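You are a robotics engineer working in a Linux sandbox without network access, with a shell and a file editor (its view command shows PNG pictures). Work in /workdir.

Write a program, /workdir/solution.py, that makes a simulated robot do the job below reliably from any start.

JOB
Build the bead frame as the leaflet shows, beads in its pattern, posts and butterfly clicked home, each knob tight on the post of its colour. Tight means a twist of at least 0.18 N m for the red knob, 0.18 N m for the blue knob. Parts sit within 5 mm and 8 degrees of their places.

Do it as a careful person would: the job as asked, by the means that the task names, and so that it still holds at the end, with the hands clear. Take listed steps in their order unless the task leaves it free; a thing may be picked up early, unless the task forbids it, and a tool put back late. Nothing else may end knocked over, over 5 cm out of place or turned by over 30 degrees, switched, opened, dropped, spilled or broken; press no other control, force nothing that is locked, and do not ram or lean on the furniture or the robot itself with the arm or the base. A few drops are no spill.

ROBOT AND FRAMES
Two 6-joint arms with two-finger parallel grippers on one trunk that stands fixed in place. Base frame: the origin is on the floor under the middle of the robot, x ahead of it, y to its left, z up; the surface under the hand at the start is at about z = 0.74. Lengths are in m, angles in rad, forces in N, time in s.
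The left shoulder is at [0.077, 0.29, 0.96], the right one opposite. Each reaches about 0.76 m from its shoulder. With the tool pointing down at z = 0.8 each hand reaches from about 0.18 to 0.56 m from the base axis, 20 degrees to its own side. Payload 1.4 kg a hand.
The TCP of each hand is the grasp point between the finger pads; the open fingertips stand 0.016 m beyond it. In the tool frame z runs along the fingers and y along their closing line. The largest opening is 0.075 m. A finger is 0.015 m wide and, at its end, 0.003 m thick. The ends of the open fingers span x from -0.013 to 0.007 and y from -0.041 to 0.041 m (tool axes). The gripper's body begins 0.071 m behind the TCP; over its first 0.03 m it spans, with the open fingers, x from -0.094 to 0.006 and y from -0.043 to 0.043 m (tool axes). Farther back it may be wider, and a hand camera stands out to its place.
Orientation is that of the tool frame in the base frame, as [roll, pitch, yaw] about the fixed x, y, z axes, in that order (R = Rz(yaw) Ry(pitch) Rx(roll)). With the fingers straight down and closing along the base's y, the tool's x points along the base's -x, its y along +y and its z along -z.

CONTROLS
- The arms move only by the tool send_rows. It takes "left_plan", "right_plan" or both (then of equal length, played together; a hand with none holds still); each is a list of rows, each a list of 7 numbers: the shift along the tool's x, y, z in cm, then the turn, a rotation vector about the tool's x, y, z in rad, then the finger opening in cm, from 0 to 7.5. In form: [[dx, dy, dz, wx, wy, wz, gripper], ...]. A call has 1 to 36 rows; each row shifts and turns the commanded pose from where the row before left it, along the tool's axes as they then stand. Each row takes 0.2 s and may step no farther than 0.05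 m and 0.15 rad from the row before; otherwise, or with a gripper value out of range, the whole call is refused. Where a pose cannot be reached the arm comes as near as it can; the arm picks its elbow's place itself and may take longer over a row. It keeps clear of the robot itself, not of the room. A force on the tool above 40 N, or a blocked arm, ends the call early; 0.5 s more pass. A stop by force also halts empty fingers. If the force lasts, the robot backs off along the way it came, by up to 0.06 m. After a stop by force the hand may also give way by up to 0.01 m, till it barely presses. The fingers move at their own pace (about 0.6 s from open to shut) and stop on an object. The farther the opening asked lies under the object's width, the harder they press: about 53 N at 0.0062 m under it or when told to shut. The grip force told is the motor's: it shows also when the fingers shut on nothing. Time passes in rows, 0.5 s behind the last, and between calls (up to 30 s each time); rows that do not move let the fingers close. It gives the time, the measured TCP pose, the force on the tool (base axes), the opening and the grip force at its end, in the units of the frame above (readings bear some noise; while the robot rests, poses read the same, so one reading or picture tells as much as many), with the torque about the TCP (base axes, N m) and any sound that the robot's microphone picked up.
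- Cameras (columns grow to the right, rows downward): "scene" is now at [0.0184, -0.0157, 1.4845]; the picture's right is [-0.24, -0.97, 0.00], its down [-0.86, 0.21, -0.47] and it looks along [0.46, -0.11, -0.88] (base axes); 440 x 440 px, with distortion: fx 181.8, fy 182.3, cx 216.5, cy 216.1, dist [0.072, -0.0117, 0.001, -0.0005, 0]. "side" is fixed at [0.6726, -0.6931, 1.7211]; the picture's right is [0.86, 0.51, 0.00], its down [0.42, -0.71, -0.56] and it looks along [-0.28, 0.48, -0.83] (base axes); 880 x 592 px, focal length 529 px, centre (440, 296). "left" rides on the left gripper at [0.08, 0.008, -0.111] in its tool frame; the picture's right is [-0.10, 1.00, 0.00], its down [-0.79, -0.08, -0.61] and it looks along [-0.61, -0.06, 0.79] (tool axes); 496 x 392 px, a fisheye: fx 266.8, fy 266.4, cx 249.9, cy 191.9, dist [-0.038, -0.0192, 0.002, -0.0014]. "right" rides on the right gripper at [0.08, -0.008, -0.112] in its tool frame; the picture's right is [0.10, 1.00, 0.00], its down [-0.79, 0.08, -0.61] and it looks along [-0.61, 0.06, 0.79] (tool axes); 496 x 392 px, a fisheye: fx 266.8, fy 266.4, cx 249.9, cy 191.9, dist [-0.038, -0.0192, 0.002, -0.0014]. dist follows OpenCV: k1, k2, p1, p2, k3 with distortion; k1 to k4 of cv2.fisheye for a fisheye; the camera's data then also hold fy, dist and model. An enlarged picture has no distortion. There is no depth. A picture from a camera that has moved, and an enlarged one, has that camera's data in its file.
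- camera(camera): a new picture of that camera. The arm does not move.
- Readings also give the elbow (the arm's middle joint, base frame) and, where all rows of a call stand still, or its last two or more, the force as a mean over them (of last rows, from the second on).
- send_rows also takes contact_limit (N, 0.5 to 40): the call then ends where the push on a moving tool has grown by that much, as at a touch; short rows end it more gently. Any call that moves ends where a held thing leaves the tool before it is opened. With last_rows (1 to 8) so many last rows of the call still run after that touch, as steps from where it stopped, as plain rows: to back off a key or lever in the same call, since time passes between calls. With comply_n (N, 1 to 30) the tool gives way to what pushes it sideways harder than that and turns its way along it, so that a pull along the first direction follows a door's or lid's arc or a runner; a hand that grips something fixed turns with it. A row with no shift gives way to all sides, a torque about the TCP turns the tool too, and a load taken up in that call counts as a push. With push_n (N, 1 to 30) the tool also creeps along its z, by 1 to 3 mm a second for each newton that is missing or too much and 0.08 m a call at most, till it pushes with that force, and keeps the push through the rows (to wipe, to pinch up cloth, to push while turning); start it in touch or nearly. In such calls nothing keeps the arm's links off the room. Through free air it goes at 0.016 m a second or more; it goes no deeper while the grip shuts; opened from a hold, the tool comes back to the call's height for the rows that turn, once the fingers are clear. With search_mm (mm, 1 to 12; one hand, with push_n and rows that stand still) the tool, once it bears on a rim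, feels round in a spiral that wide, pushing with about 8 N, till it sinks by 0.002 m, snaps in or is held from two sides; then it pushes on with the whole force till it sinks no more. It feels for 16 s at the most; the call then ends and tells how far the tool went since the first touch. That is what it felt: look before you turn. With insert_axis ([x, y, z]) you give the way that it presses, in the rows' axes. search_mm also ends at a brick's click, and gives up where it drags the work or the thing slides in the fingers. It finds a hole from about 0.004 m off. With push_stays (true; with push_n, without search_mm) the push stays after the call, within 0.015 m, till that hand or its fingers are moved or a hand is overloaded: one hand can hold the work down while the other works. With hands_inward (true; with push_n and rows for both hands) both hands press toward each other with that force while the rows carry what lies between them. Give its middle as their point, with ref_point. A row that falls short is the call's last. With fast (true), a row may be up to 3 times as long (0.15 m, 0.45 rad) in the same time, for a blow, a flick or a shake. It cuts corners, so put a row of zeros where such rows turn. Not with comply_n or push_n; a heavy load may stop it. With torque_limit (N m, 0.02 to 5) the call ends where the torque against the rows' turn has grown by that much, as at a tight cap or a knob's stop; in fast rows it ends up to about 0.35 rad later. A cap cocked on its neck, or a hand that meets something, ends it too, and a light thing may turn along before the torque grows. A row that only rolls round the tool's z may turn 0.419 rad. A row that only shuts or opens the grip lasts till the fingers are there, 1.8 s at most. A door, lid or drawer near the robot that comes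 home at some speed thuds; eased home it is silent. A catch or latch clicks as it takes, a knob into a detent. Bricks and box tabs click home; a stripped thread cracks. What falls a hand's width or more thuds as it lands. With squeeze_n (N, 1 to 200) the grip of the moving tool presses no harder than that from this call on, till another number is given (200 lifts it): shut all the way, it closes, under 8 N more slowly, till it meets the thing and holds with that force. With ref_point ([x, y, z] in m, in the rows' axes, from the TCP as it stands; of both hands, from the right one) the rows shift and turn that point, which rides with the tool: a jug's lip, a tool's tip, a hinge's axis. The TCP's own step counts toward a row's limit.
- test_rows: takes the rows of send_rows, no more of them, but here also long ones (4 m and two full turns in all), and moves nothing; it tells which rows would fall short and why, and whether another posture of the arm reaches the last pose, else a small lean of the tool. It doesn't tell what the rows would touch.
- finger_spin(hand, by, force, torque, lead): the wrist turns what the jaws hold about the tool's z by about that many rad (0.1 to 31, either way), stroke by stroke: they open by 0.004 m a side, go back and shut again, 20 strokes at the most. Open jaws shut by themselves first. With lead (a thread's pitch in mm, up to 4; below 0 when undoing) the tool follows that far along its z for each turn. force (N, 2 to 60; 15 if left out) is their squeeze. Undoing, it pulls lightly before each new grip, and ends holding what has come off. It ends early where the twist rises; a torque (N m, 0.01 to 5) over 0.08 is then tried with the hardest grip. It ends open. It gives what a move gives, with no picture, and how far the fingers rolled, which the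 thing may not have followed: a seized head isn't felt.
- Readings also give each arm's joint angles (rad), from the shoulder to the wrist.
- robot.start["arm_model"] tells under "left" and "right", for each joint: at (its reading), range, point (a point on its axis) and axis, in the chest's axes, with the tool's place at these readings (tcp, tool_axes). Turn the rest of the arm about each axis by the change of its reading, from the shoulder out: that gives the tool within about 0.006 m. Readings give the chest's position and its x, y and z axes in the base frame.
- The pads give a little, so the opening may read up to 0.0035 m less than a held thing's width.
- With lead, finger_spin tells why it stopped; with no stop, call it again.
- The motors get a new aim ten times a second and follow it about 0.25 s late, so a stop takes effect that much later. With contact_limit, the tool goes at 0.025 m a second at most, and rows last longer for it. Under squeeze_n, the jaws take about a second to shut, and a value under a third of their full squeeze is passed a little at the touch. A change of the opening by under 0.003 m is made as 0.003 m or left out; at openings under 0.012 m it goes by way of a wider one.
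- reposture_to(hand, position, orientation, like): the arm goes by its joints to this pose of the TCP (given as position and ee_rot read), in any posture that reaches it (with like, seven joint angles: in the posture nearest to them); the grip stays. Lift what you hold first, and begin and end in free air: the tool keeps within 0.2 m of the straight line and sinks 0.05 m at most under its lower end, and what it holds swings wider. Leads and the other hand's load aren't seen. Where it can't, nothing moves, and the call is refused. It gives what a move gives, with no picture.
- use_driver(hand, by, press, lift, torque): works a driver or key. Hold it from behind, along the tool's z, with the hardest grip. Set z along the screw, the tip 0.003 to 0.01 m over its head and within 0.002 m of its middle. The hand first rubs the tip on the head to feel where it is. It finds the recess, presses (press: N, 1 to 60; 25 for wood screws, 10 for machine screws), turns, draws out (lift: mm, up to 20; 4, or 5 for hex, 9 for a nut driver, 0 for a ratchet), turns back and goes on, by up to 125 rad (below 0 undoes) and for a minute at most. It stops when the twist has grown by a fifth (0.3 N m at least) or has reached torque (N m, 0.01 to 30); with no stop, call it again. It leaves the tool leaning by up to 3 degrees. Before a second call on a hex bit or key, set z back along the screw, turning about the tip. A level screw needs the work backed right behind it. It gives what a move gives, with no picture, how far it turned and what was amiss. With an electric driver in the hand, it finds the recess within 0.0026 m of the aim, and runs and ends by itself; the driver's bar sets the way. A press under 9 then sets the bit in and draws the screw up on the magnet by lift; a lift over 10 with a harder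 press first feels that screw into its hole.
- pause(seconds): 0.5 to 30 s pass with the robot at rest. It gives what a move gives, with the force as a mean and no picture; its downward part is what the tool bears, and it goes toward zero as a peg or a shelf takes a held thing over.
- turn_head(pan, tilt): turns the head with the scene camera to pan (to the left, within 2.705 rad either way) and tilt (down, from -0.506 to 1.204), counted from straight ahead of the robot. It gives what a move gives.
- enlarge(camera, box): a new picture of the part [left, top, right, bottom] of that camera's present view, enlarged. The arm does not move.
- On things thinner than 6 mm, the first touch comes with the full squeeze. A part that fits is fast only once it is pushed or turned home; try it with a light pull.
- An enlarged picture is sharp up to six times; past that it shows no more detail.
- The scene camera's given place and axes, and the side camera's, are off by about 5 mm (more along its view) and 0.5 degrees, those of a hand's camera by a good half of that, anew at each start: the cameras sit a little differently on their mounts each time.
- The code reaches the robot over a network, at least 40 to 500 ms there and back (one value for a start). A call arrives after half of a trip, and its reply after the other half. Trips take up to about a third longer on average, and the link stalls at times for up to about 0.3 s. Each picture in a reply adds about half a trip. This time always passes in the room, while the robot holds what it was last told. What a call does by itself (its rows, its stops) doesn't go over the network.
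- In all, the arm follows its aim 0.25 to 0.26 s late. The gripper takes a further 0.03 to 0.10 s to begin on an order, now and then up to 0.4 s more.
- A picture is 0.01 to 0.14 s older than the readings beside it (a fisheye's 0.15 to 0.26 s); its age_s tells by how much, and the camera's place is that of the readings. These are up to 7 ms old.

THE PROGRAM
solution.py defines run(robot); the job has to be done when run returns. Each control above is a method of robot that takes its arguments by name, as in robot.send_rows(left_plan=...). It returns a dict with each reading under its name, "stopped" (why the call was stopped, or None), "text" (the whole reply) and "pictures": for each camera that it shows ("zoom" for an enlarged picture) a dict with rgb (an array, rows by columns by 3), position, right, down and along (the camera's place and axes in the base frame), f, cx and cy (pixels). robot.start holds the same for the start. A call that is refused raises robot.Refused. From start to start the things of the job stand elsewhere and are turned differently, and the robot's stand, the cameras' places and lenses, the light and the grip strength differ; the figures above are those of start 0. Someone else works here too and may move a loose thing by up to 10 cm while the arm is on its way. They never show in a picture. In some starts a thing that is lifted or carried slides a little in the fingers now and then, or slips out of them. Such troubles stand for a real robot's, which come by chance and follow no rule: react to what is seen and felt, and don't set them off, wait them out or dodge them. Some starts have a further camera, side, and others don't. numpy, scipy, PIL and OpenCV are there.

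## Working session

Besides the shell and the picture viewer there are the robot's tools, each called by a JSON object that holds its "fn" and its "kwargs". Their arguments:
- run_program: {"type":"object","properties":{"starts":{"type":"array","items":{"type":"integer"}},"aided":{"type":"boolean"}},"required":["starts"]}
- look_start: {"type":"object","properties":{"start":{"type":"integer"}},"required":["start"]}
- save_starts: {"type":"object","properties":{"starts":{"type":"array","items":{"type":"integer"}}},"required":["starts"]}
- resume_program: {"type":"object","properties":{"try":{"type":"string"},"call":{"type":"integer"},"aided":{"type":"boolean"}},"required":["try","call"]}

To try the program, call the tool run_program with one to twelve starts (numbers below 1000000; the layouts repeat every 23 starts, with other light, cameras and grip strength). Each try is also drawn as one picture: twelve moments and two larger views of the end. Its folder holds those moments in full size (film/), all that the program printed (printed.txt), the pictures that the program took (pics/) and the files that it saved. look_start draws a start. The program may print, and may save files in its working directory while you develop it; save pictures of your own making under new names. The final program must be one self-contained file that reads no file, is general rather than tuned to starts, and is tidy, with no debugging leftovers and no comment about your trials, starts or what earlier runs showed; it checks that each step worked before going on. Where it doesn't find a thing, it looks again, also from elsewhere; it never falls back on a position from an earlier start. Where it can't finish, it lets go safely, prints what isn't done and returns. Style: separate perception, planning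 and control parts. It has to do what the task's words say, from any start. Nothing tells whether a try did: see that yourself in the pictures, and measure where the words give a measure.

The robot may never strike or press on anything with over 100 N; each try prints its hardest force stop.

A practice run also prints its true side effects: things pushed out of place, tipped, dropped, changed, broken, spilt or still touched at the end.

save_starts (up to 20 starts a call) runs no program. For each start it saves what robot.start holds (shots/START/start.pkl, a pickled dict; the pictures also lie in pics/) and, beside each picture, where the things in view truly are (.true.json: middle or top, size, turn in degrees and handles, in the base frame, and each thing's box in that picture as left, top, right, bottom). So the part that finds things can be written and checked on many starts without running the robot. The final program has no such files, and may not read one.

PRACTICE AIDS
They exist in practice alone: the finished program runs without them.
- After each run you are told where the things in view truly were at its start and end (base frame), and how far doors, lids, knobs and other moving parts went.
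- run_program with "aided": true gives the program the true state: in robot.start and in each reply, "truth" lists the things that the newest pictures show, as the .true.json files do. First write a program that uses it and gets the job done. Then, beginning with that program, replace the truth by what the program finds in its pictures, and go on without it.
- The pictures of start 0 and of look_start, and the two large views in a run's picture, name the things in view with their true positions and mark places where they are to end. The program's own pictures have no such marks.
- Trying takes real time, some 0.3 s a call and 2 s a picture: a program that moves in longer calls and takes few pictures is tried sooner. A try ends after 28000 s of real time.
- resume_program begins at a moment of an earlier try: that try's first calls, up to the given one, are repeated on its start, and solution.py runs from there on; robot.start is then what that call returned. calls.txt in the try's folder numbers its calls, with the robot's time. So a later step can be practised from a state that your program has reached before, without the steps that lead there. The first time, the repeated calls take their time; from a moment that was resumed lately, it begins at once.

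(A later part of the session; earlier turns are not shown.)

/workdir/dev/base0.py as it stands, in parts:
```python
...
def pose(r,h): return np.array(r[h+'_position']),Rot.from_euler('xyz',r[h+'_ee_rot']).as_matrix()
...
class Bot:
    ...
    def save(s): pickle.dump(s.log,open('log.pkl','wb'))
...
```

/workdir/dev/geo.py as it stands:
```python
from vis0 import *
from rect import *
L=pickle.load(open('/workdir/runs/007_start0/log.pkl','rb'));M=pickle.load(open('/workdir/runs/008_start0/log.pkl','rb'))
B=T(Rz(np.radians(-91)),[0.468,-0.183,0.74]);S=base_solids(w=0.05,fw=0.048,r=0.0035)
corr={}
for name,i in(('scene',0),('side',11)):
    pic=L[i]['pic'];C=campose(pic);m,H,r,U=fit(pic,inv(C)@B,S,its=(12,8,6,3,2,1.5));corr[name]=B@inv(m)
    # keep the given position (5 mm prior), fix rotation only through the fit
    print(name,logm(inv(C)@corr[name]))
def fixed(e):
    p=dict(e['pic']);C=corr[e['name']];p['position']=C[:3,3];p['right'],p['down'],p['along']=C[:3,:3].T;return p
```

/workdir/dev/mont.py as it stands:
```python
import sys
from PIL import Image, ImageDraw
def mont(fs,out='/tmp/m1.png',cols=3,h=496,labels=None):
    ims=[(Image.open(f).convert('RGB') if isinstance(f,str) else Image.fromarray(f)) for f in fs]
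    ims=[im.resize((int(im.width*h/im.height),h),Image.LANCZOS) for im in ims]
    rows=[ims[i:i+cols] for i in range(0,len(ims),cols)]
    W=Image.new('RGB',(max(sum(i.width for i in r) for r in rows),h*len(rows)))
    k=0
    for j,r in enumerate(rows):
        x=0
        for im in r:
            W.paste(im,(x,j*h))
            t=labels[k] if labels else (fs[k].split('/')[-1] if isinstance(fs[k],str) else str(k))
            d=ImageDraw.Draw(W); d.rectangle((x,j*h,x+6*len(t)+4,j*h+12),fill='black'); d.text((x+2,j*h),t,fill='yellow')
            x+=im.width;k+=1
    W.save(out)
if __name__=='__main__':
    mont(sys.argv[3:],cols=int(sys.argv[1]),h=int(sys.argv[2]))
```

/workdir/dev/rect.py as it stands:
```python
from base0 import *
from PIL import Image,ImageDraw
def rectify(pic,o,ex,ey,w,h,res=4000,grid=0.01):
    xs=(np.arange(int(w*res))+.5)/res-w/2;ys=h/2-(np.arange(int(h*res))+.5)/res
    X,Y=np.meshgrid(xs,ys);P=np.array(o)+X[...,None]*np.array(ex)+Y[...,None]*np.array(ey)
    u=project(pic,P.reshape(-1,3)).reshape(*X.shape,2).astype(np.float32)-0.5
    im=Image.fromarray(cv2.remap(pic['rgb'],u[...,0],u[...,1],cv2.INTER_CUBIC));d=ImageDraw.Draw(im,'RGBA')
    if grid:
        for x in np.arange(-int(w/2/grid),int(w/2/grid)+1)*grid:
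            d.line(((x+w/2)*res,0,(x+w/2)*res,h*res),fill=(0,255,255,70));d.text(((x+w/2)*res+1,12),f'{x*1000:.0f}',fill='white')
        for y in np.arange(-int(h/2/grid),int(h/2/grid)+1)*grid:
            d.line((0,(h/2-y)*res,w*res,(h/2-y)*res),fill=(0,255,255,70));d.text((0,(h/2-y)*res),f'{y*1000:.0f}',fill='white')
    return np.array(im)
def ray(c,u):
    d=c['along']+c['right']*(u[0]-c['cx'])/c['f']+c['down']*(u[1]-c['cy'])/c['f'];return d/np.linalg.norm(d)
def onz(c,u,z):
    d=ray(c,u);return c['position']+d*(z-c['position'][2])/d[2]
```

View /tmp/m1.png

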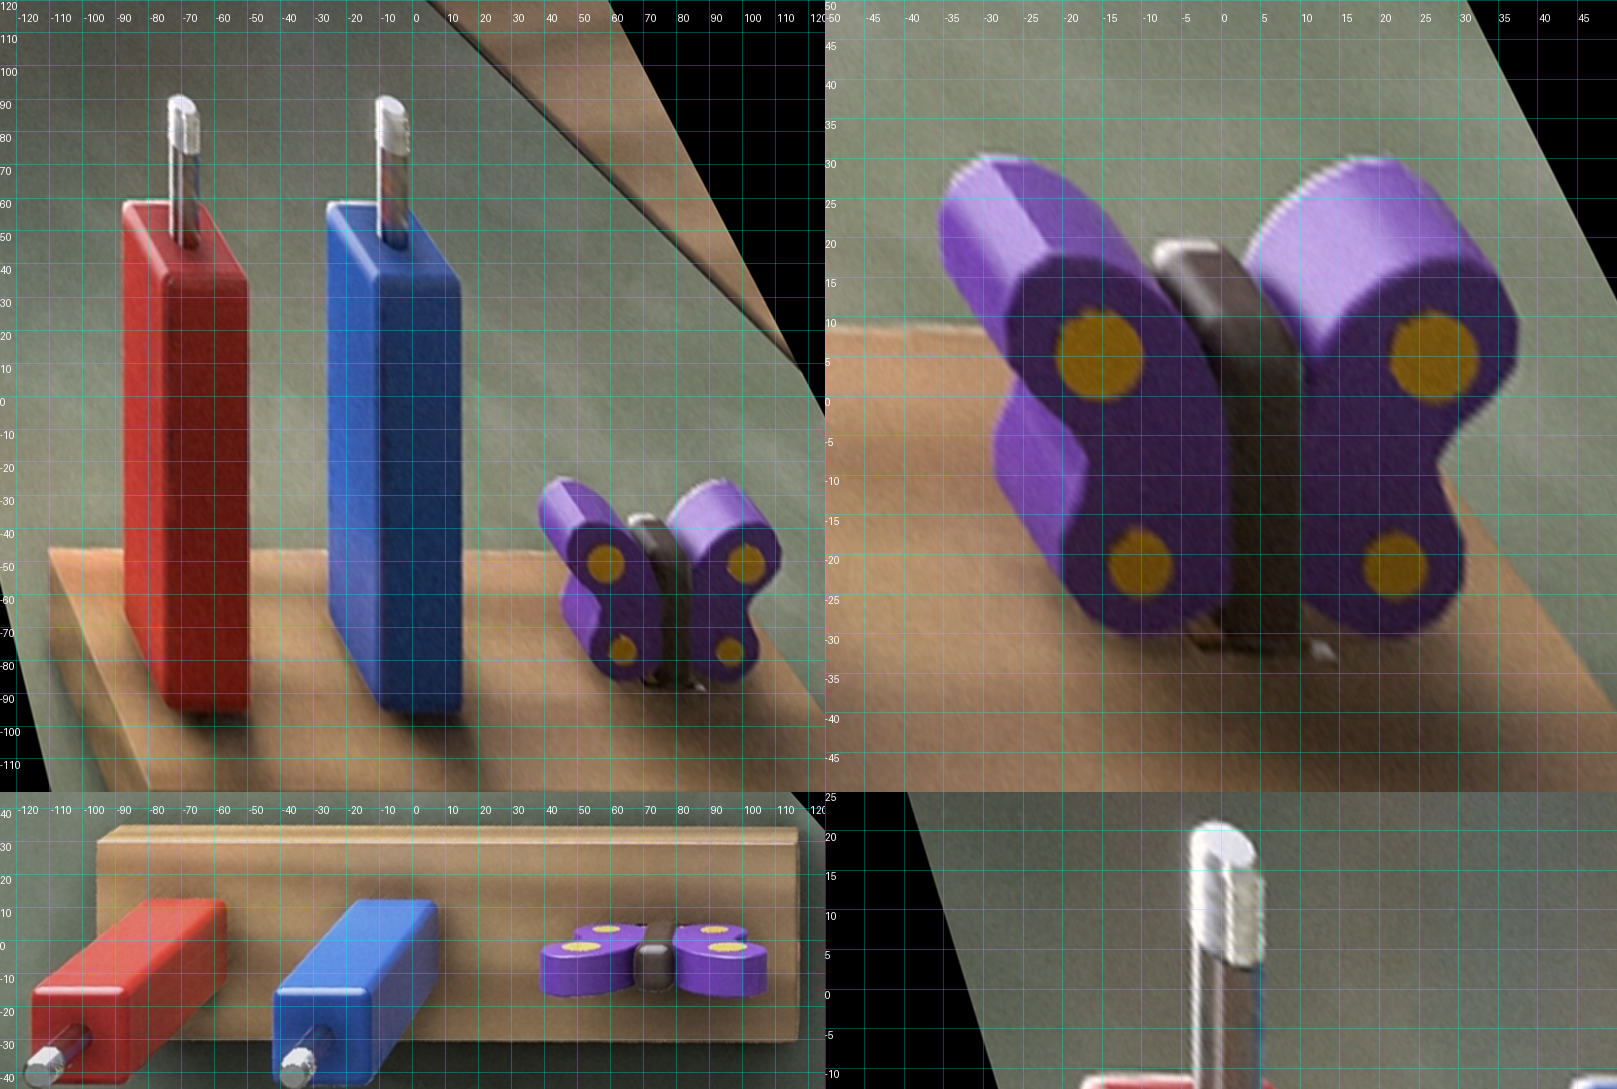

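```bash
cd /workdir/dev
export OMP_NUM_THREADS=1; python3 - <<'EOF'
from geo import *
def R(i,plane,c,w,h,res):
    e=M[i];p,Rr=pose(e['state'],'right')
    ex=Rr[:,0] if plane=='x' else Rr[:,1]
    return rectify(e['pic'],p+Rr@np.array(c),ex,-Rr[:,2],w,h,res=res)
a=R(5,'x',[0,0,-0.08],0.26,0.26,3000);b=R(7,'y',[-0.04,0,-0.08],0.2,0.26,3000)
c=R(10,'x',[-0.03,0.0,-0.03],0.13,0.12,6000);d=R(9,'y',[-0.03,0,-0.03],0.1,0.12,6000)
Image.fromarray(np.vstack([np.hstack([a,b]),np.hstack([c,d])])).resize((1240,1350)).save('/tmp/m1.png')
EOF
```

```text
scene [ 0.0016 -0.0029  0.0045  0.0018 -0.0029  0.0062]
side [-0.0076 -0.0185 -0.0027 -0.013   0.0071 -0.0027]
```

View /tmp/m1.png

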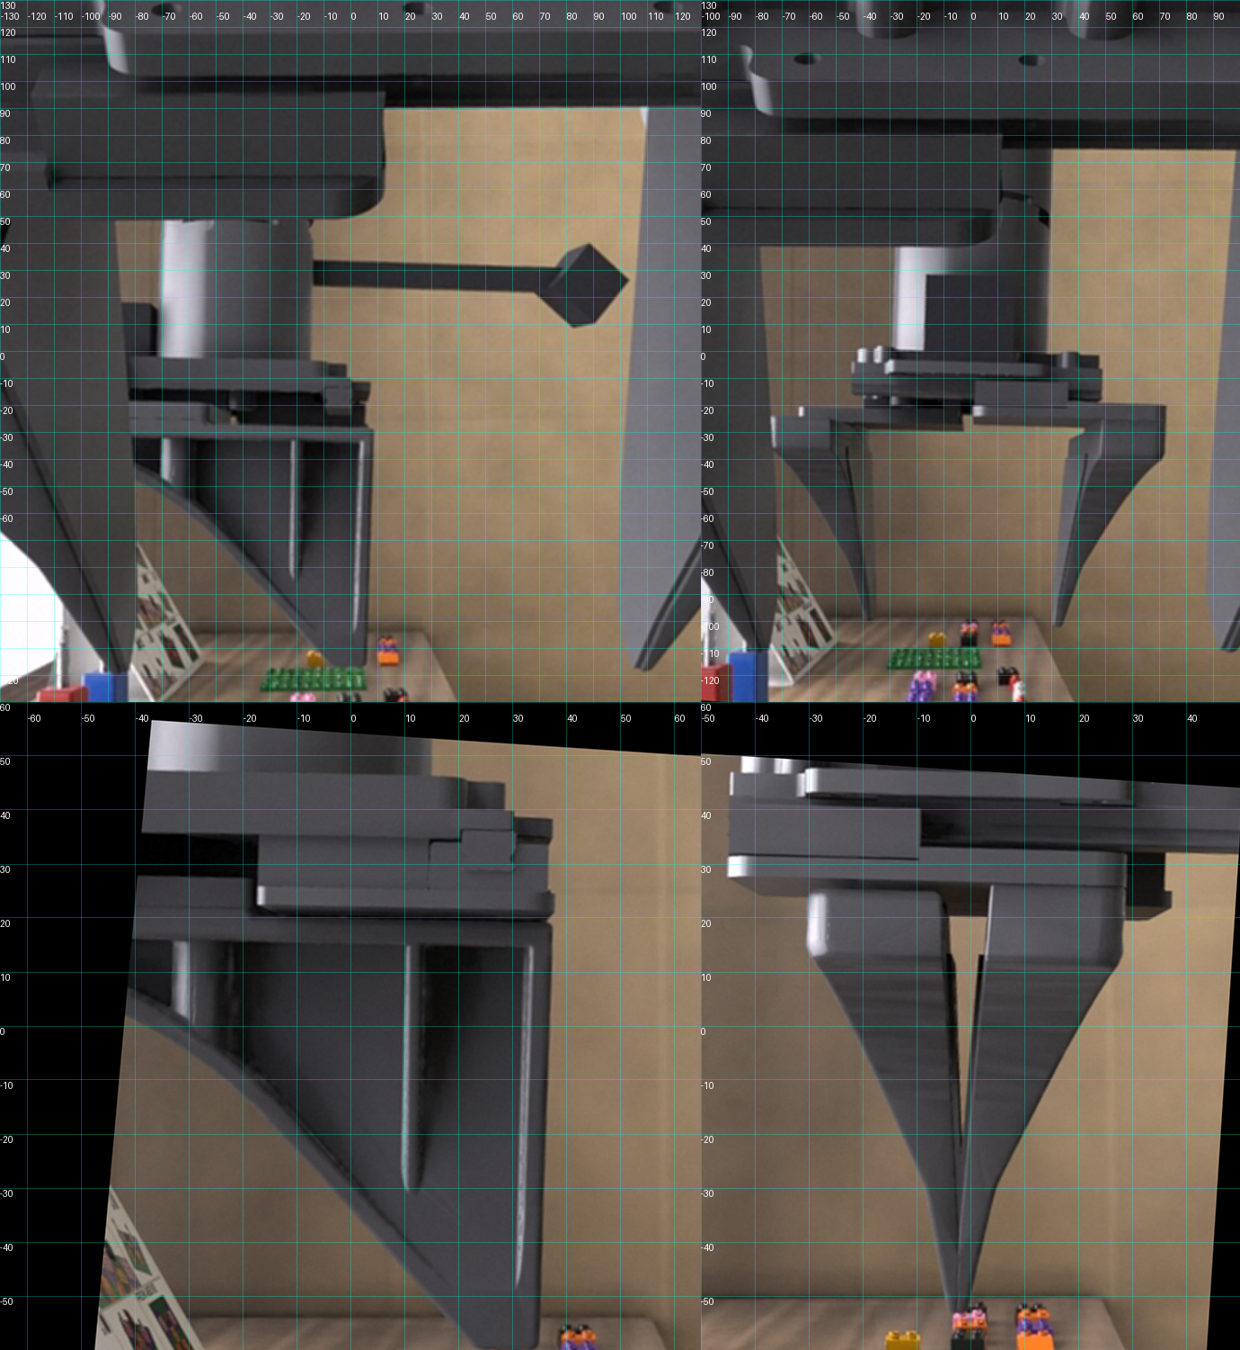

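```bash
cd /workdir; ls; ls dev runs; cat dev/base0.py
```

```text
dev
pics
runs
shots
solution.py
start0
survey.py
dev:
base0.py
geo.py
kin.py
mont.py
rect.py
t.py
vis0.py

runs:
002_start1
004_start0
005_start0
006_start0
007_start0
008_start0
009_start1
009_start10
009_start11
009_start12
009_start2
009_start3
009_start4
009_start5
009_start6
009_start7
009_start8
009_start9
import numpy as np, pickle, time
from scipy.spatial.transform import Rotation as Rot
np.set_printoptions(precision=4,suppress=True,linewidth=200)
DOWN=np.diag([-1.,1,-1])
def Rz(a): return Rot.from_rotvec([0,0,a]).as_matrix()
def Ry(a): return Rot.from_rotvec([0,a,0]).as_matrix()
def Rx(a): return Rot.from_rotvec([a,0,0]).as_matrix()
def toolR(yaw,tilt=0,roll=0): return Rz(yaw)@Ry(-tilt)@Rx(roll)@DOWN
def pose(r,h): return np.array(r[h+'_position']),Rot.from_euler('xyz',r[h+'_ee_rot']).as_matrix()
def rows(p0,R0,p1,R1,g,step=0.03,ang=0.12,nmin=1):
    w=Rot.from_matrix(R0.T@R1).as_rotvec()
    n=max(nmin,int(np.ceil(np.linalg.norm(p1-p0)/step)),int(np.ceil(np.linalg.norm(w)/ang)))
    out=[];R=R0
    for i in range(n):
        out.append([float(x) for x in list(R.T@(p1-p0)/n*100)+list(w/n)+[g]])
        R=R@Rot.from_rotvec(w/n).as_matrix()
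    return out
LOG=[]
def slim(r):
    return {k:v for k,v in r.items() if k not in('text','truth')}
import cv2
def project(c,P):
    P=np.atleast_2d(P)-c['position']
    x=P@c['right'];y=P@c['down'];z=P@c['along']
    m=c.get('model')
    if m=='fisheye':
        r=np.hypot(x,y)+1e-12;t=np.arctan2(r,z);k=c['dist']
        td=t*(1+k[0]*t**2+k[1]*t**4+k[2]*t**6+k[3]*t**8);u=x/r*td;v=y/r*td
    else:
        u=x/z;v=y/z
        if m=='radial':
            k=c['dist'];r2=u*u+v*v;g=1+k[0]*r2+k[1]*r2**2+k[4]*r2**3
            u,v=u*g+2*k[2]*u*v+k[3]*(r2+2*u*u),v*g+k[2]*(r2+2*v*v)+2*k[3]*u*v
    return np.c_[c['f']*u+c['cx'],c.get('fy',c['f'])*v+c['cy']]
class Bot:
    def __init__(s,robot):
        s.r=robot;s.state=dict(robot.start);s.cmd={h:pose(robot.start,h) for h in('left','right')};s.g={'left':7.5,'right':7.5}
        s.cams=dict(robot.start['pictures']);s.log=[]
        s.mount={}
        for h in s.cmd:
            p,R=s.cmd[h];c=s.cams[h]
            s.mount[h]={k:(R.T@(c[k]-(p if k=='position' else 0))) for k in('position','right','down','along')}
    def go(s,h,p,R,g=None,step=0.03,**kw):
        if g is not None: s.g[h]=g
        p=np.array(p,float)
        p0,R0=s.cmd[h];w=Rot.from_matrix(R0.T@R).as_rotvec()
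        if not all(ok(h,p0+(p-p0)*t,R0@Rot.from_rotvec(w*t).as_matrix(),0.0) for t in np.linspace(0.05,1,20)):
            print('SKIP',h,p);return None
        rw=rows(*s.cmd[h],p,R,s.g[h],step=step)
        for i in range(0,len(rw),36):
            r=s.r.send_rows(**{h+'_plan':rw[i:i+36]},**kw);s.state.update(r)
        s.cmd[h]=(p,R)
        e=np.linalg.norm(pose(r,h)[0]-p)
        if r['stopped'] or e>0.006: print('go',h,p,r['stopped'],round(e,4),r['text'][:300]);s.cmd[h]=pose(r,h)
        return r
    def cam(s,name):
        c=dict(s.cams[name])
        if name in s.mount:
            p,R=pose(s.state,name)
            for k,v in s.mount[name].items(): c[k]=R@v+(p if k=='position' else 0)
        return c
    def zoom(s,name,P,rad,tag=''):
        c=s.cam(name);P=np.array(P,float);u=project(c,P)[0];w=c['f']*rad/np.linalg.norm(P-c['position'])
        H,W=c['rgb'].shape[:2]
        box=[max(0,u[0]-w),max(0,u[1]-w),min(W,u[0]+w),min(H,u[1]+w)]
        return s.box(name,box,tag)
    def box(s,name,box,tag=''):
        r=s.r.enlarge(camera=name,box=[int(round(b)) for b in box])
        s.log.append(dict(tag=tag,name=name,pic=r['pictures']['zoom'],state={k:v for k,v in s.state.items() if k not in('pictures','text','arm_model','truth')},box=box))
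        return r
    def full(s,name,tag=''):
        r=s.r.camera(camera=name)
        s.log.append(dict(tag=tag,name=name,pic=r['pictures'][name],state={k:v for k,v in s.state.items() if k not in('pictures','text','arm_model','truth')}))
        return r
    def save(s): pickle.dump(s.log,open('log.pkl','wb'))
LIM=np.array([[-2.58,3.02],[-1.536,2.059],[0.035,3.054],[-1.536,1.536],[0.035,3.107],[-2.059,2.059]])
def fk(h,q):
    s=1 if h=='right' else -1
    A=Rz(s*q[0]);p=np.array([0.06,-0.3*s,0.96])+A@[0.02,0,0]
    p=p+A@Ry(q[1])@[0,0,0.264];p=p+A@Ry(q[1]+q[2]-np.pi/2)@[0.245,0,0.06]
    B=A@Ry(q[1]+q[2]+q[3]-np.pi);p=p+B@[0,0,-0.074]
    R=B@Rx(-s*(q[4]-np.pi/2))@Rz(-s*q[5])@DOWN
    return p+R@[0.044,0,0.1663],R
def ik(h,p,R):
    s=1 if h=='right' else -1
    W=np.array(p)-R@[0.044,0,0.1663]-[0.06,-0.3*s,0.96]
    a=np.arctan2(W[1],W[0]);M=Rz(-a)@R@DOWN
    pit,rol,yaw=Rot.from_matrix(M).as_euler('YXZ')
    x=np.hypot(W[0],W[1])-0.02+0.074*np.sin(pit);z=W[2]+0.074*np.cos(pit)
    L1,L2=0.264,np.hypot(0.245,0.06);d=np.hypot(x,z)
    c=(d*d-L1*L1-L2*L2)/(2*L1*L2)
    if abs(c)>1: return None
    e=np.arccos(c);q2=np.arctan2(x,z)-np.arctan2(L2*np.sin(e),L1+L2*np.cos(e));q4=e+np.arctan2(0.06,0.245)
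    return np.array([s*a,q2,q4,pit+np.pi-q2-q4,np.pi/2-s*rol,-s*yaw])
def ok(h,p,R,m=0.03):
    q=ik(h,p,R)
    return q is not None and q[2]>0.45 and (q>LIM[:,0]+m).all() and (q<LIM[:,1]-m).all()
```

```bash
cd /workdir; cat dev/vis0.py; cat dev/rect.py; cat dev/geo.py; cat dev/mont.py; cat survey.py
```

```text
from base0 import *
from scipy.spatial import ConvexHull
def T(R=np.eye(3),p=(0,0,0)):
    M=np.eye(4);M[:3,:3]=R;M[:3,3]=p;return M
def app(M,P): return P@M[:3,:3].T+M[:3,3]
def inv(M): return T(M[:3,:3].T,-M[:3,:3].T@M[:3,3])
def expm(d): return T(Rot.from_rotvec(d[3:]).as_matrix(),d[:3])
def logm(M): return np.r_[M[:3,3],Rot.from_matrix(M[:3,:3]).as_rotvec()]
def campose(c):
    R=np.c_[c['right'],c['down'],c['along']];return T(Rot.from_matrix(R).as_matrix(),c['position'])
class Solid:
    def __init__(s,V,col):
        s.V=np.array(V,float);s.col=col;s.E=np.unique(np.round(ConvexHull(s.V).equations,7),axis=0)
def box(c,size,col,r=0):
    S=np.array([[i,j,k] for i in(-1,1) for j in(-1,1) for k in(-1,1)]);h=np.array(size)/2
    if r==0: return Solid(c+S*h,col)
    D=np.array([[1,0,0],[0,1,0],[0,0,1],[1,1,0],[1,0,1],[0,1,1],[1,1,1]],float);D/=np.linalg.norm(D,axis=1)[:,None]
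    return Solid(np.vstack([c+s*(h-r+r*D) for s in S]),col)
def hidden(P,eye,solid,margin=0.0003):
    E=solid.E;a=eye@E[:,:3].T+E[:,3]+margin;d=(P-eye)@E[:,:3].T
    with np.errstate(all='ignore'): t=-a/d
    tin=np.where(d<0,t,-np.inf).max(1);tout=np.where(d>=0,t,np.inf).min(1)
    return (tin<tout)&(tin<1)&(tout>0)
def proj(pic,Q): return Q[:,:2]/Q[:,2:]*pic['f']+[pic['cx']-0.5,pic['cy']-0.5]
def outline(pic,M,solid,sp=5):
    Q=app(M,solid.V);u=proj(pic,Q);h=ConvexHull(u).vertices;h=np.r_[h,h[0]]
    seg=np.diff(u[h],axis=0);l=np.linalg.norm(seg,axis=1);c=np.r_[0,np.cumsum(l)]
    s=np.arange(sp/2,c[-1],sp);i=np.searchsorted(c,s)-1;t=(s-c[i])/l[i]
    za,zb=Q[h[i],2],Q[h[i+1],2];t=t*za/(t*za+(1-t)*zb)
    return solid.V[h[i]]*(1-t[:,None])+solid.V[h[i+1]]*t[:,None],np.c_[seg[i,1],-seg[i,0]]/l[i,None]
def member(rgb,col):
    r,g,b=np.moveaxis(rgb,-1,0);s=r+g+b+12
    if col=='wood': return np.clip(np.minimum((r-g)/s/0.05,(g-b)/s/0.04),0,1)
    if col=='red': return np.clip(((r-g)/s-0.12)/0.12,0,1)
    if col=='blue': return np.clip(((b-r)/s-0.08)/0.1,0,1)
def search(pic,u,n,col,L):
    t=np.arange(-L-3,L+4.0);img=pic.setdefault('f32',cv2.GaussianBlur(pic['rgb'].astype(np.float32),(0,0),0.7))
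    X=(u[:,None]+n[:,None]*t[None,:,None]).astype(np.float32)
    C=cv2.remap(img,X[...,0],X[...,1],cv2.INTER_LINEAR,borderMode=cv2.BORDER_REPLICATE)
    m=member(C,col);G=np.linalg.norm(C[:,2:]-C[:,:-2],axis=2)[:,1:-1]
    S=(G[:,1:-1])*np.clip(m[:,:-6]-m[:,6:],0,1)
    return t[3:-3],S,G
def fit(pic,M,solids,its=(25,12,6,3,2,1.5),draw=None):
    Hh,W=pic['rgb'].shape[:2]
    for L in its:
        eye=inv(M)[:3,3];rs=[];Js=[];U=[]
        for s in solids:
            P,n=outline(pic,M,s);Q=app(M,P);u=proj(pic,Q)
            k=(u>3).all(1)&(u<[W-4,Hh-4]).all(1)
            for o in solids:
                if o is not s: k&=~hidden(P,eye,o,-0.0005)
            P,n,Q,u=P[k],n[k],Q[k],u[k]
            if not len(P): continue
            t,S,G=search(pic,u,n,s.col,int(2*L+1))
            j=np.argmax(S*np.exp(-t**2/(2*L*L*2)),1);a=np.arange(len(j))
            j=np.clip(j+np.argmax(np.c_[G[a,j],G[a,j+1],G[a,j+2]],1)-1,0,len(t)-1)
            g0,g1,g2=G[a,j],G[a,j+1],G[a,j+2];d=t[j]+np.clip(0.5*(g0-g2)/np.minimum(g0-2*g1+g2,-1e-3),-1,1)
            k=S[a,j]>8
            N=np.c_[n,-(n*Q[:,:2]).sum(1)/Q[:,2]]*pic['f']/Q[:,2:]@M[:3,:3]
            rs.append(d[k]);Js.append(np.c_[N,np.cross(P,N)][k]);U.append(np.c_[u,n][k])
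        r=np.concatenate(rs);J=np.vstack(Js);x=np.zeros(6)
        for _ in range(6):
            e=r-J@x;w=1/(1+(e/(L/3))**2)**2;H=J.T@(J*w[:,None]);x=np.linalg.solve(H+np.diag([1e4]*3+[400]*3)*L*L,J.T@(w*r))
        M=M@expm(x)
    return M,H,r-J@x,np.vstack(U)
def base_solids(w=0.048,t=0.032,l=0.34,fw=0.05,fl=0.15,fx=0.135,r=0.003):
    return [box(np.array([0,0,0.044-t/2]),[l,w,t],'wood',0.0),box(np.array([-fx,0,(0.044-t)/2]),[fw,fl,0.044-t],'red',r),box(np.array([fx,0,(0.044-t)/2]),[fw,fl,0.044-t],'blue',r)]
def coarse(pic,M,solids):
    Hh,W=pic['rgb'].shape[:2];sc=0
    for s in solids:
        m=np.zeros((Hh,W),np.float32);cv2.fillConvexPoly(m,cv2.convexHull(proj(pic,app(M,s.V)).astype(np.int32)),1)
        a=np.pad(member(pic['rgb'].astype(np.float32),s.col).astype(np.float32),80)
        sc=sc+cv2.matchTemplate(a,m,cv2.TM_CCORR)
    j,i=np.unravel_index(np.argmax(sc),sc.shape)
    return expm(np.r_[0,0,0,-(j-80)/pic['f'],(i-80)/pic['f'],0]*0.85)@M
from base0 import *
from PIL import Image,ImageDraw
def rectify(pic,o,ex,ey,w,h,res=4000,grid=0.01):
    xs=(np.arange(int(w*res))+.5)/res-w/2;ys=h/2-(np.arange(int(h*res))+.5)/res
    X,Y=np.meshgrid(xs,ys);P=np.array(o)+X[...,None]*np.array(ex)+Y[...,None]*np.array(ey)
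    u=project(pic,P.reshape(-1,3)).reshape(*X.shape,2).astype(np.float32)-0.5
    im=Image.fromarray(cv2.remap(pic['rgb'],u[...,0],u[...,1],cv2.INTER_CUBIC));d=ImageDraw.Draw(im,'RGBA')
    if grid:
        for x in np.arange(-int(w/2/grid),int(w/2/grid)+1)*grid:
            d.line(((x+w/2)*res,0,(x+w/2)*res,h*res),fill=(0,255,255,70));d.text(((x+w/2)*res+1,12),f'{x*1000:.0f}',fill='white')
        for y in np.arange(-int(h/2/grid),int(h/2/grid)+1)*grid:
            d.line((0,(h/2-y)*res,w*res,(h/2-y)*res),fill=(0,255,255,70));d.text((0,(h/2-y)*res),f'{y*1000:.0f}',fill='white')
    return np.array(im)
def ray(c,u):
    d=c['along']+c['right']*(u[0]-c['cx'])/c['f']+c['down']*(u[1]-c['cy'])/c['f'];return d/np.linalg.norm(d)
def onz(c,u,z):
    d=ray(c,u);return c['position']+d*(z-c['position'][2])/d[2]
from vis0 import *
from rect import *
L=pickle.load(open('/workdir/runs/007_start0/log.pkl','rb'));M=pickle.load(open('/workdir/runs/008_start0/log.pkl','rb'))
B=T(Rz(np.radians(-91)),[0.468,-0.183,0.74]);S=base_solids(w=0.05,fw=0.048,r=0.0035)
corr={}
for name,i in(('scene',0),('side',11)):
    pic=L[i]['pic'];C=campose(pic);m,H,r,U=fit(pic,inv(C)@B,S,its=(12,8,6,3,2,1.5));corr[name]=B@inv(m)
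    # keep the given position (5 mm prior), fix rotation only through the fit
    print(name,logm(inv(C)@corr[name]))
def fixed(e):
    p=dict(e['pic']);C=corr[e['name']];p['position']=C[:3,3];p['right'],p['down'],p['along']=C[:3,:3].T;return p
import sys
from PIL import Image, ImageDraw
def mont(fs,out='/tmp/m1.png',cols=3,h=496,labels=None):
    ims=[(Image.open(f).convert('RGB') if isinstance(f,str) else Image.fromarray(f)) for f in fs]
    ims=[im.resize((int(im.width*h/im.height),h),Image.LANCZOS) for im in ims]
    rows=[ims[i:i+cols] for i in range(0,len(ims),cols)]
    W=Image.new('RGB',(max(sum(i.width for i in r) for r in rows),h*len(rows)))
    k=0
    for j,r in enumerate(rows):
        x=0
        for im in r:
            W.paste(im,(x,j*h))
            t=labels[k] if labels else (fs[k].split('/')[-1] if isinstance(fs[k],str) else str(k))
            d=ImageDraw.Draw(W); d.rectangle((x,j*h,x+6*len(t)+4,j*h+12),fill='black'); d.text((x+2,j*h),t,fill='yellow')
            x+=im.width;k+=1
    W.save(out)
if __name__=='__main__':
    mont(sys.argv[3:],cols=int(sys.argv[1]),h=int(sys.argv[2]))
import json,glob,pickle,numpy as np
for s in range(23):
    d=pickle.load(open(f'shots/{s}/start.pkl','rb'))
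    th={}
    for f in glob.glob(f'shots/{s}/pics/*.true.json'):
        for t in json.load(open(f))['things']:
            th[(t['name'],tuple(t['centre']))]=t
    print('==',s,list(d['pictures'].keys()),d['left_position'],d['right_position'],d['head pan, tilt'], d['chest position'])
    out={}
    for (n,c),t in sorted(th.items()):
        out.setdefault(n,[]).append((c[0],c[1],int(t['yaw'])) )
    for n,v in out.items():
        t=[t for (nn,c),t in th.items() if nn==n][0]
        print('   ',n,v,t['size'],t['foot_top_z'])
```

View /workdir/start0/pics/000_scene.png

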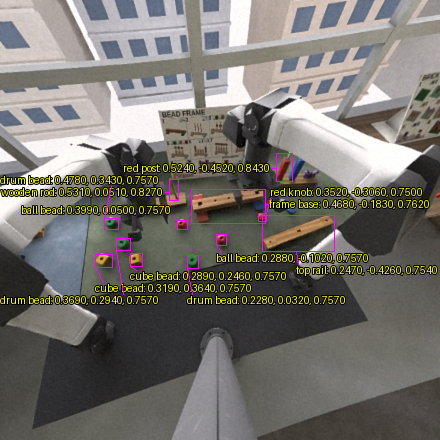

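View /workdir/start0/pics/000_side.png

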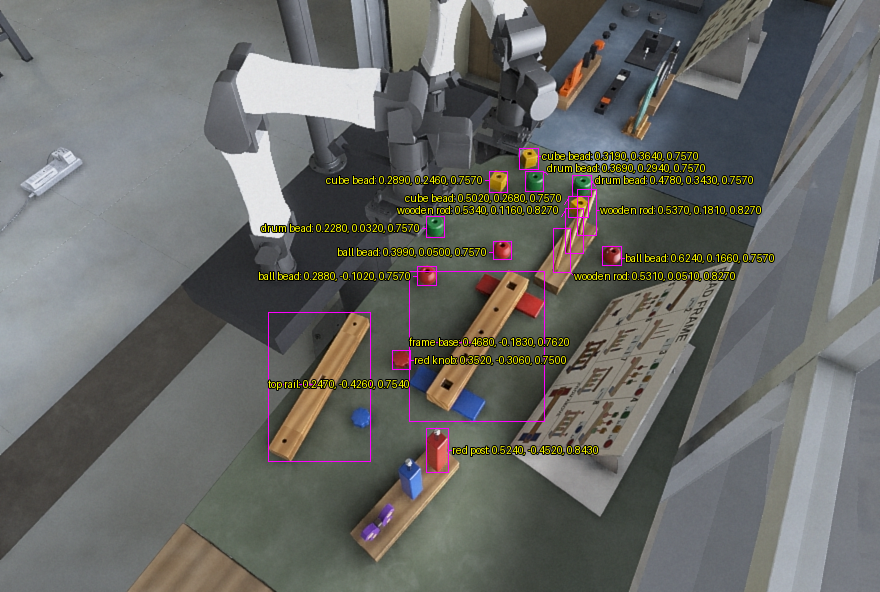

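```bash
cd /workdir; export OMP_NUM_THREADS=1 OPENBLAS_NUM_THREADS=1; ls runs/005_start0/pics; python3 dev/mont.py 3 520 runs/005_start0/pics/00[3-7]_zoom.png; cat shots/0/pics/000_side.true.json | head -60
```

```text
000_left.json
000_left.png
000_right.json
000_right.png
000_scene.json
000_scene.png
000_side.json
000_side.png
002_scene.json
002_scene.png
003_zoom.json
003_zoom.png
004_zoom.json
004_zoom.png
005_zoom.json
005_zoom.png
006_zoom.json
006_zoom.png
007_zoom.json
007_zoom.png
008_zoom.json
008_zoom.png
009_zoom.json
009_zoom.png
010_zoom.json
010_zoom.png
011_zoom.json
011_zoom.png
{"time_s": 0.0, "things": [{"name": "frame base", "centre": [0.468, -0.183, 0.762], "size": [0.34, 0.15, 0.044], "yaw": -91.0, "tilt": 0, "foot_top_z": [0.74, 0.784], "box": [409, 271, 544, 421]}, {"name": "wooden rod", "centre": [0.537, 0.181, 0.827], "size": [0.01, 0.01, 0.162], "yaw": 177.0, "tilt": 0, "foot_top_z": [0.746, 0.908], "box": [577, 189, 596, 235]}, {"name": "wooden rod", "centre": [0.534, 0.116, 0.827], "size": [0.01, 0.01, 0.162], "yaw": 177.0, "tilt": 0, "foot_top_z": [0.746, 0.908], "box": [565, 208, 583, 253]}, {"name": "wooden rod", "centre": [0.531, 0.051, 0.827], "size": [0.01, 0.01, 0.162], "yaw": 177.0, "tilt": 0, "foot_top_z": [0.746, 0.908], "box": [553, 228, 570, 272]}, {"name": "ball bead", "centre": [0.288, -0.102, 0.757], "size": [0.043, 0.043, 0.035], "yaw": -140.0, "tilt": 0, "foot_top_z": [0.74, 0.775], "box": [417, 266, 436, 285]}, {"name": "ball bead", "centre": [0.399, 0.05, 0.757], "size": [0.043, 0.043, 0.035], "yaw": -10.0, "tilt": 0, "foot_top_z": [0.74, 0.775], "box": [493, 241, 511, 259]}, {"name": "ball bead", "centre": [0.624, 0.166, 0.757], "size": [0.043, 0.043, 0.035], "yaw": -168.0, "tilt": 0, "foot_top_z": [0.74, 0.775], "box": [602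, 246, 621, 265]}, {"name": "cube bead", "centre": [0.289, 0.246, 0.757], "size": [0.035, 0.035, 0.035], "yaw": -87.0, "tilt": 0, "foot_top_z": [0.74, 0.775], "box": [489, 171, 507, 192]}, {"name": "cube bead", "centre": [0.319, 0.364, 0.757], "size": [0.035, 0.035, 0.035], "yaw": 53.0, "tilt": 0, "foot_top_z": [0.74, 0.775], "box": [519, 148, 538, 169]}, {"name": "cube bead", "centre": [0.502, 0.268, 0.757], "size": [0.035, 0.035, 0.035], "yaw": -24.0, "tilt": 0, "foot_top_z": [0.74, 0.775], "box": [568, 196, 588, 217]}, {"name": "drum bead", "centre": [0.478, 0.343, 0.757], "size": [0.042, 0.042, 0.035], "yaw": -124.0, "tilt": 0, "foot_top_z": [0.74, 0.775], "box": [572, 175, 591, 196]}, {"name": "drum bead", "centre": [0.228, 0.032, 0.757], "size": [0.042, 0.042, 0.035], "yaw": 132.0, "tilt": 0, "foot_top_z": [0.74, 0.775], "box": [426, 216, 444, 237]}, {"name": "drum bead", "centre": [0.369, 0.294, 0.757], "size": [0.042, 0.042, 0.035], "yaw": 169.0, "tilt": 0, "foot_top_z": [0.74, 0.775], "box": [525, 171, 543, 191]}, {"name": "top rail", "centre": [0.247, -0.426, 0.754], "size": [0.316, 0.04, 0.028], "yaw": -82.0, "tilt": 0, "foot_top_z": [0.74, 0.768], "box": [268, 312, 370, 461]}, {"name": "red post", "centre": [0.524, -0.452, 0.843], "size": [0.026, 0.026, 0.189], "yaw": -101.0, "tilt": 0, "foot_top_z": [0.749, 0.938], "box": [426, 428, 448, 472]}, {"name": "red knob", "centre": [0.352, -0.306, 0.75], "size": [0.035, 0.035, 0.021], "yaw": 63.0, "tilt": 0, "foot_top_z": [0.74, 0.761], "box": [392, 350, 410, 369]}]}
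```

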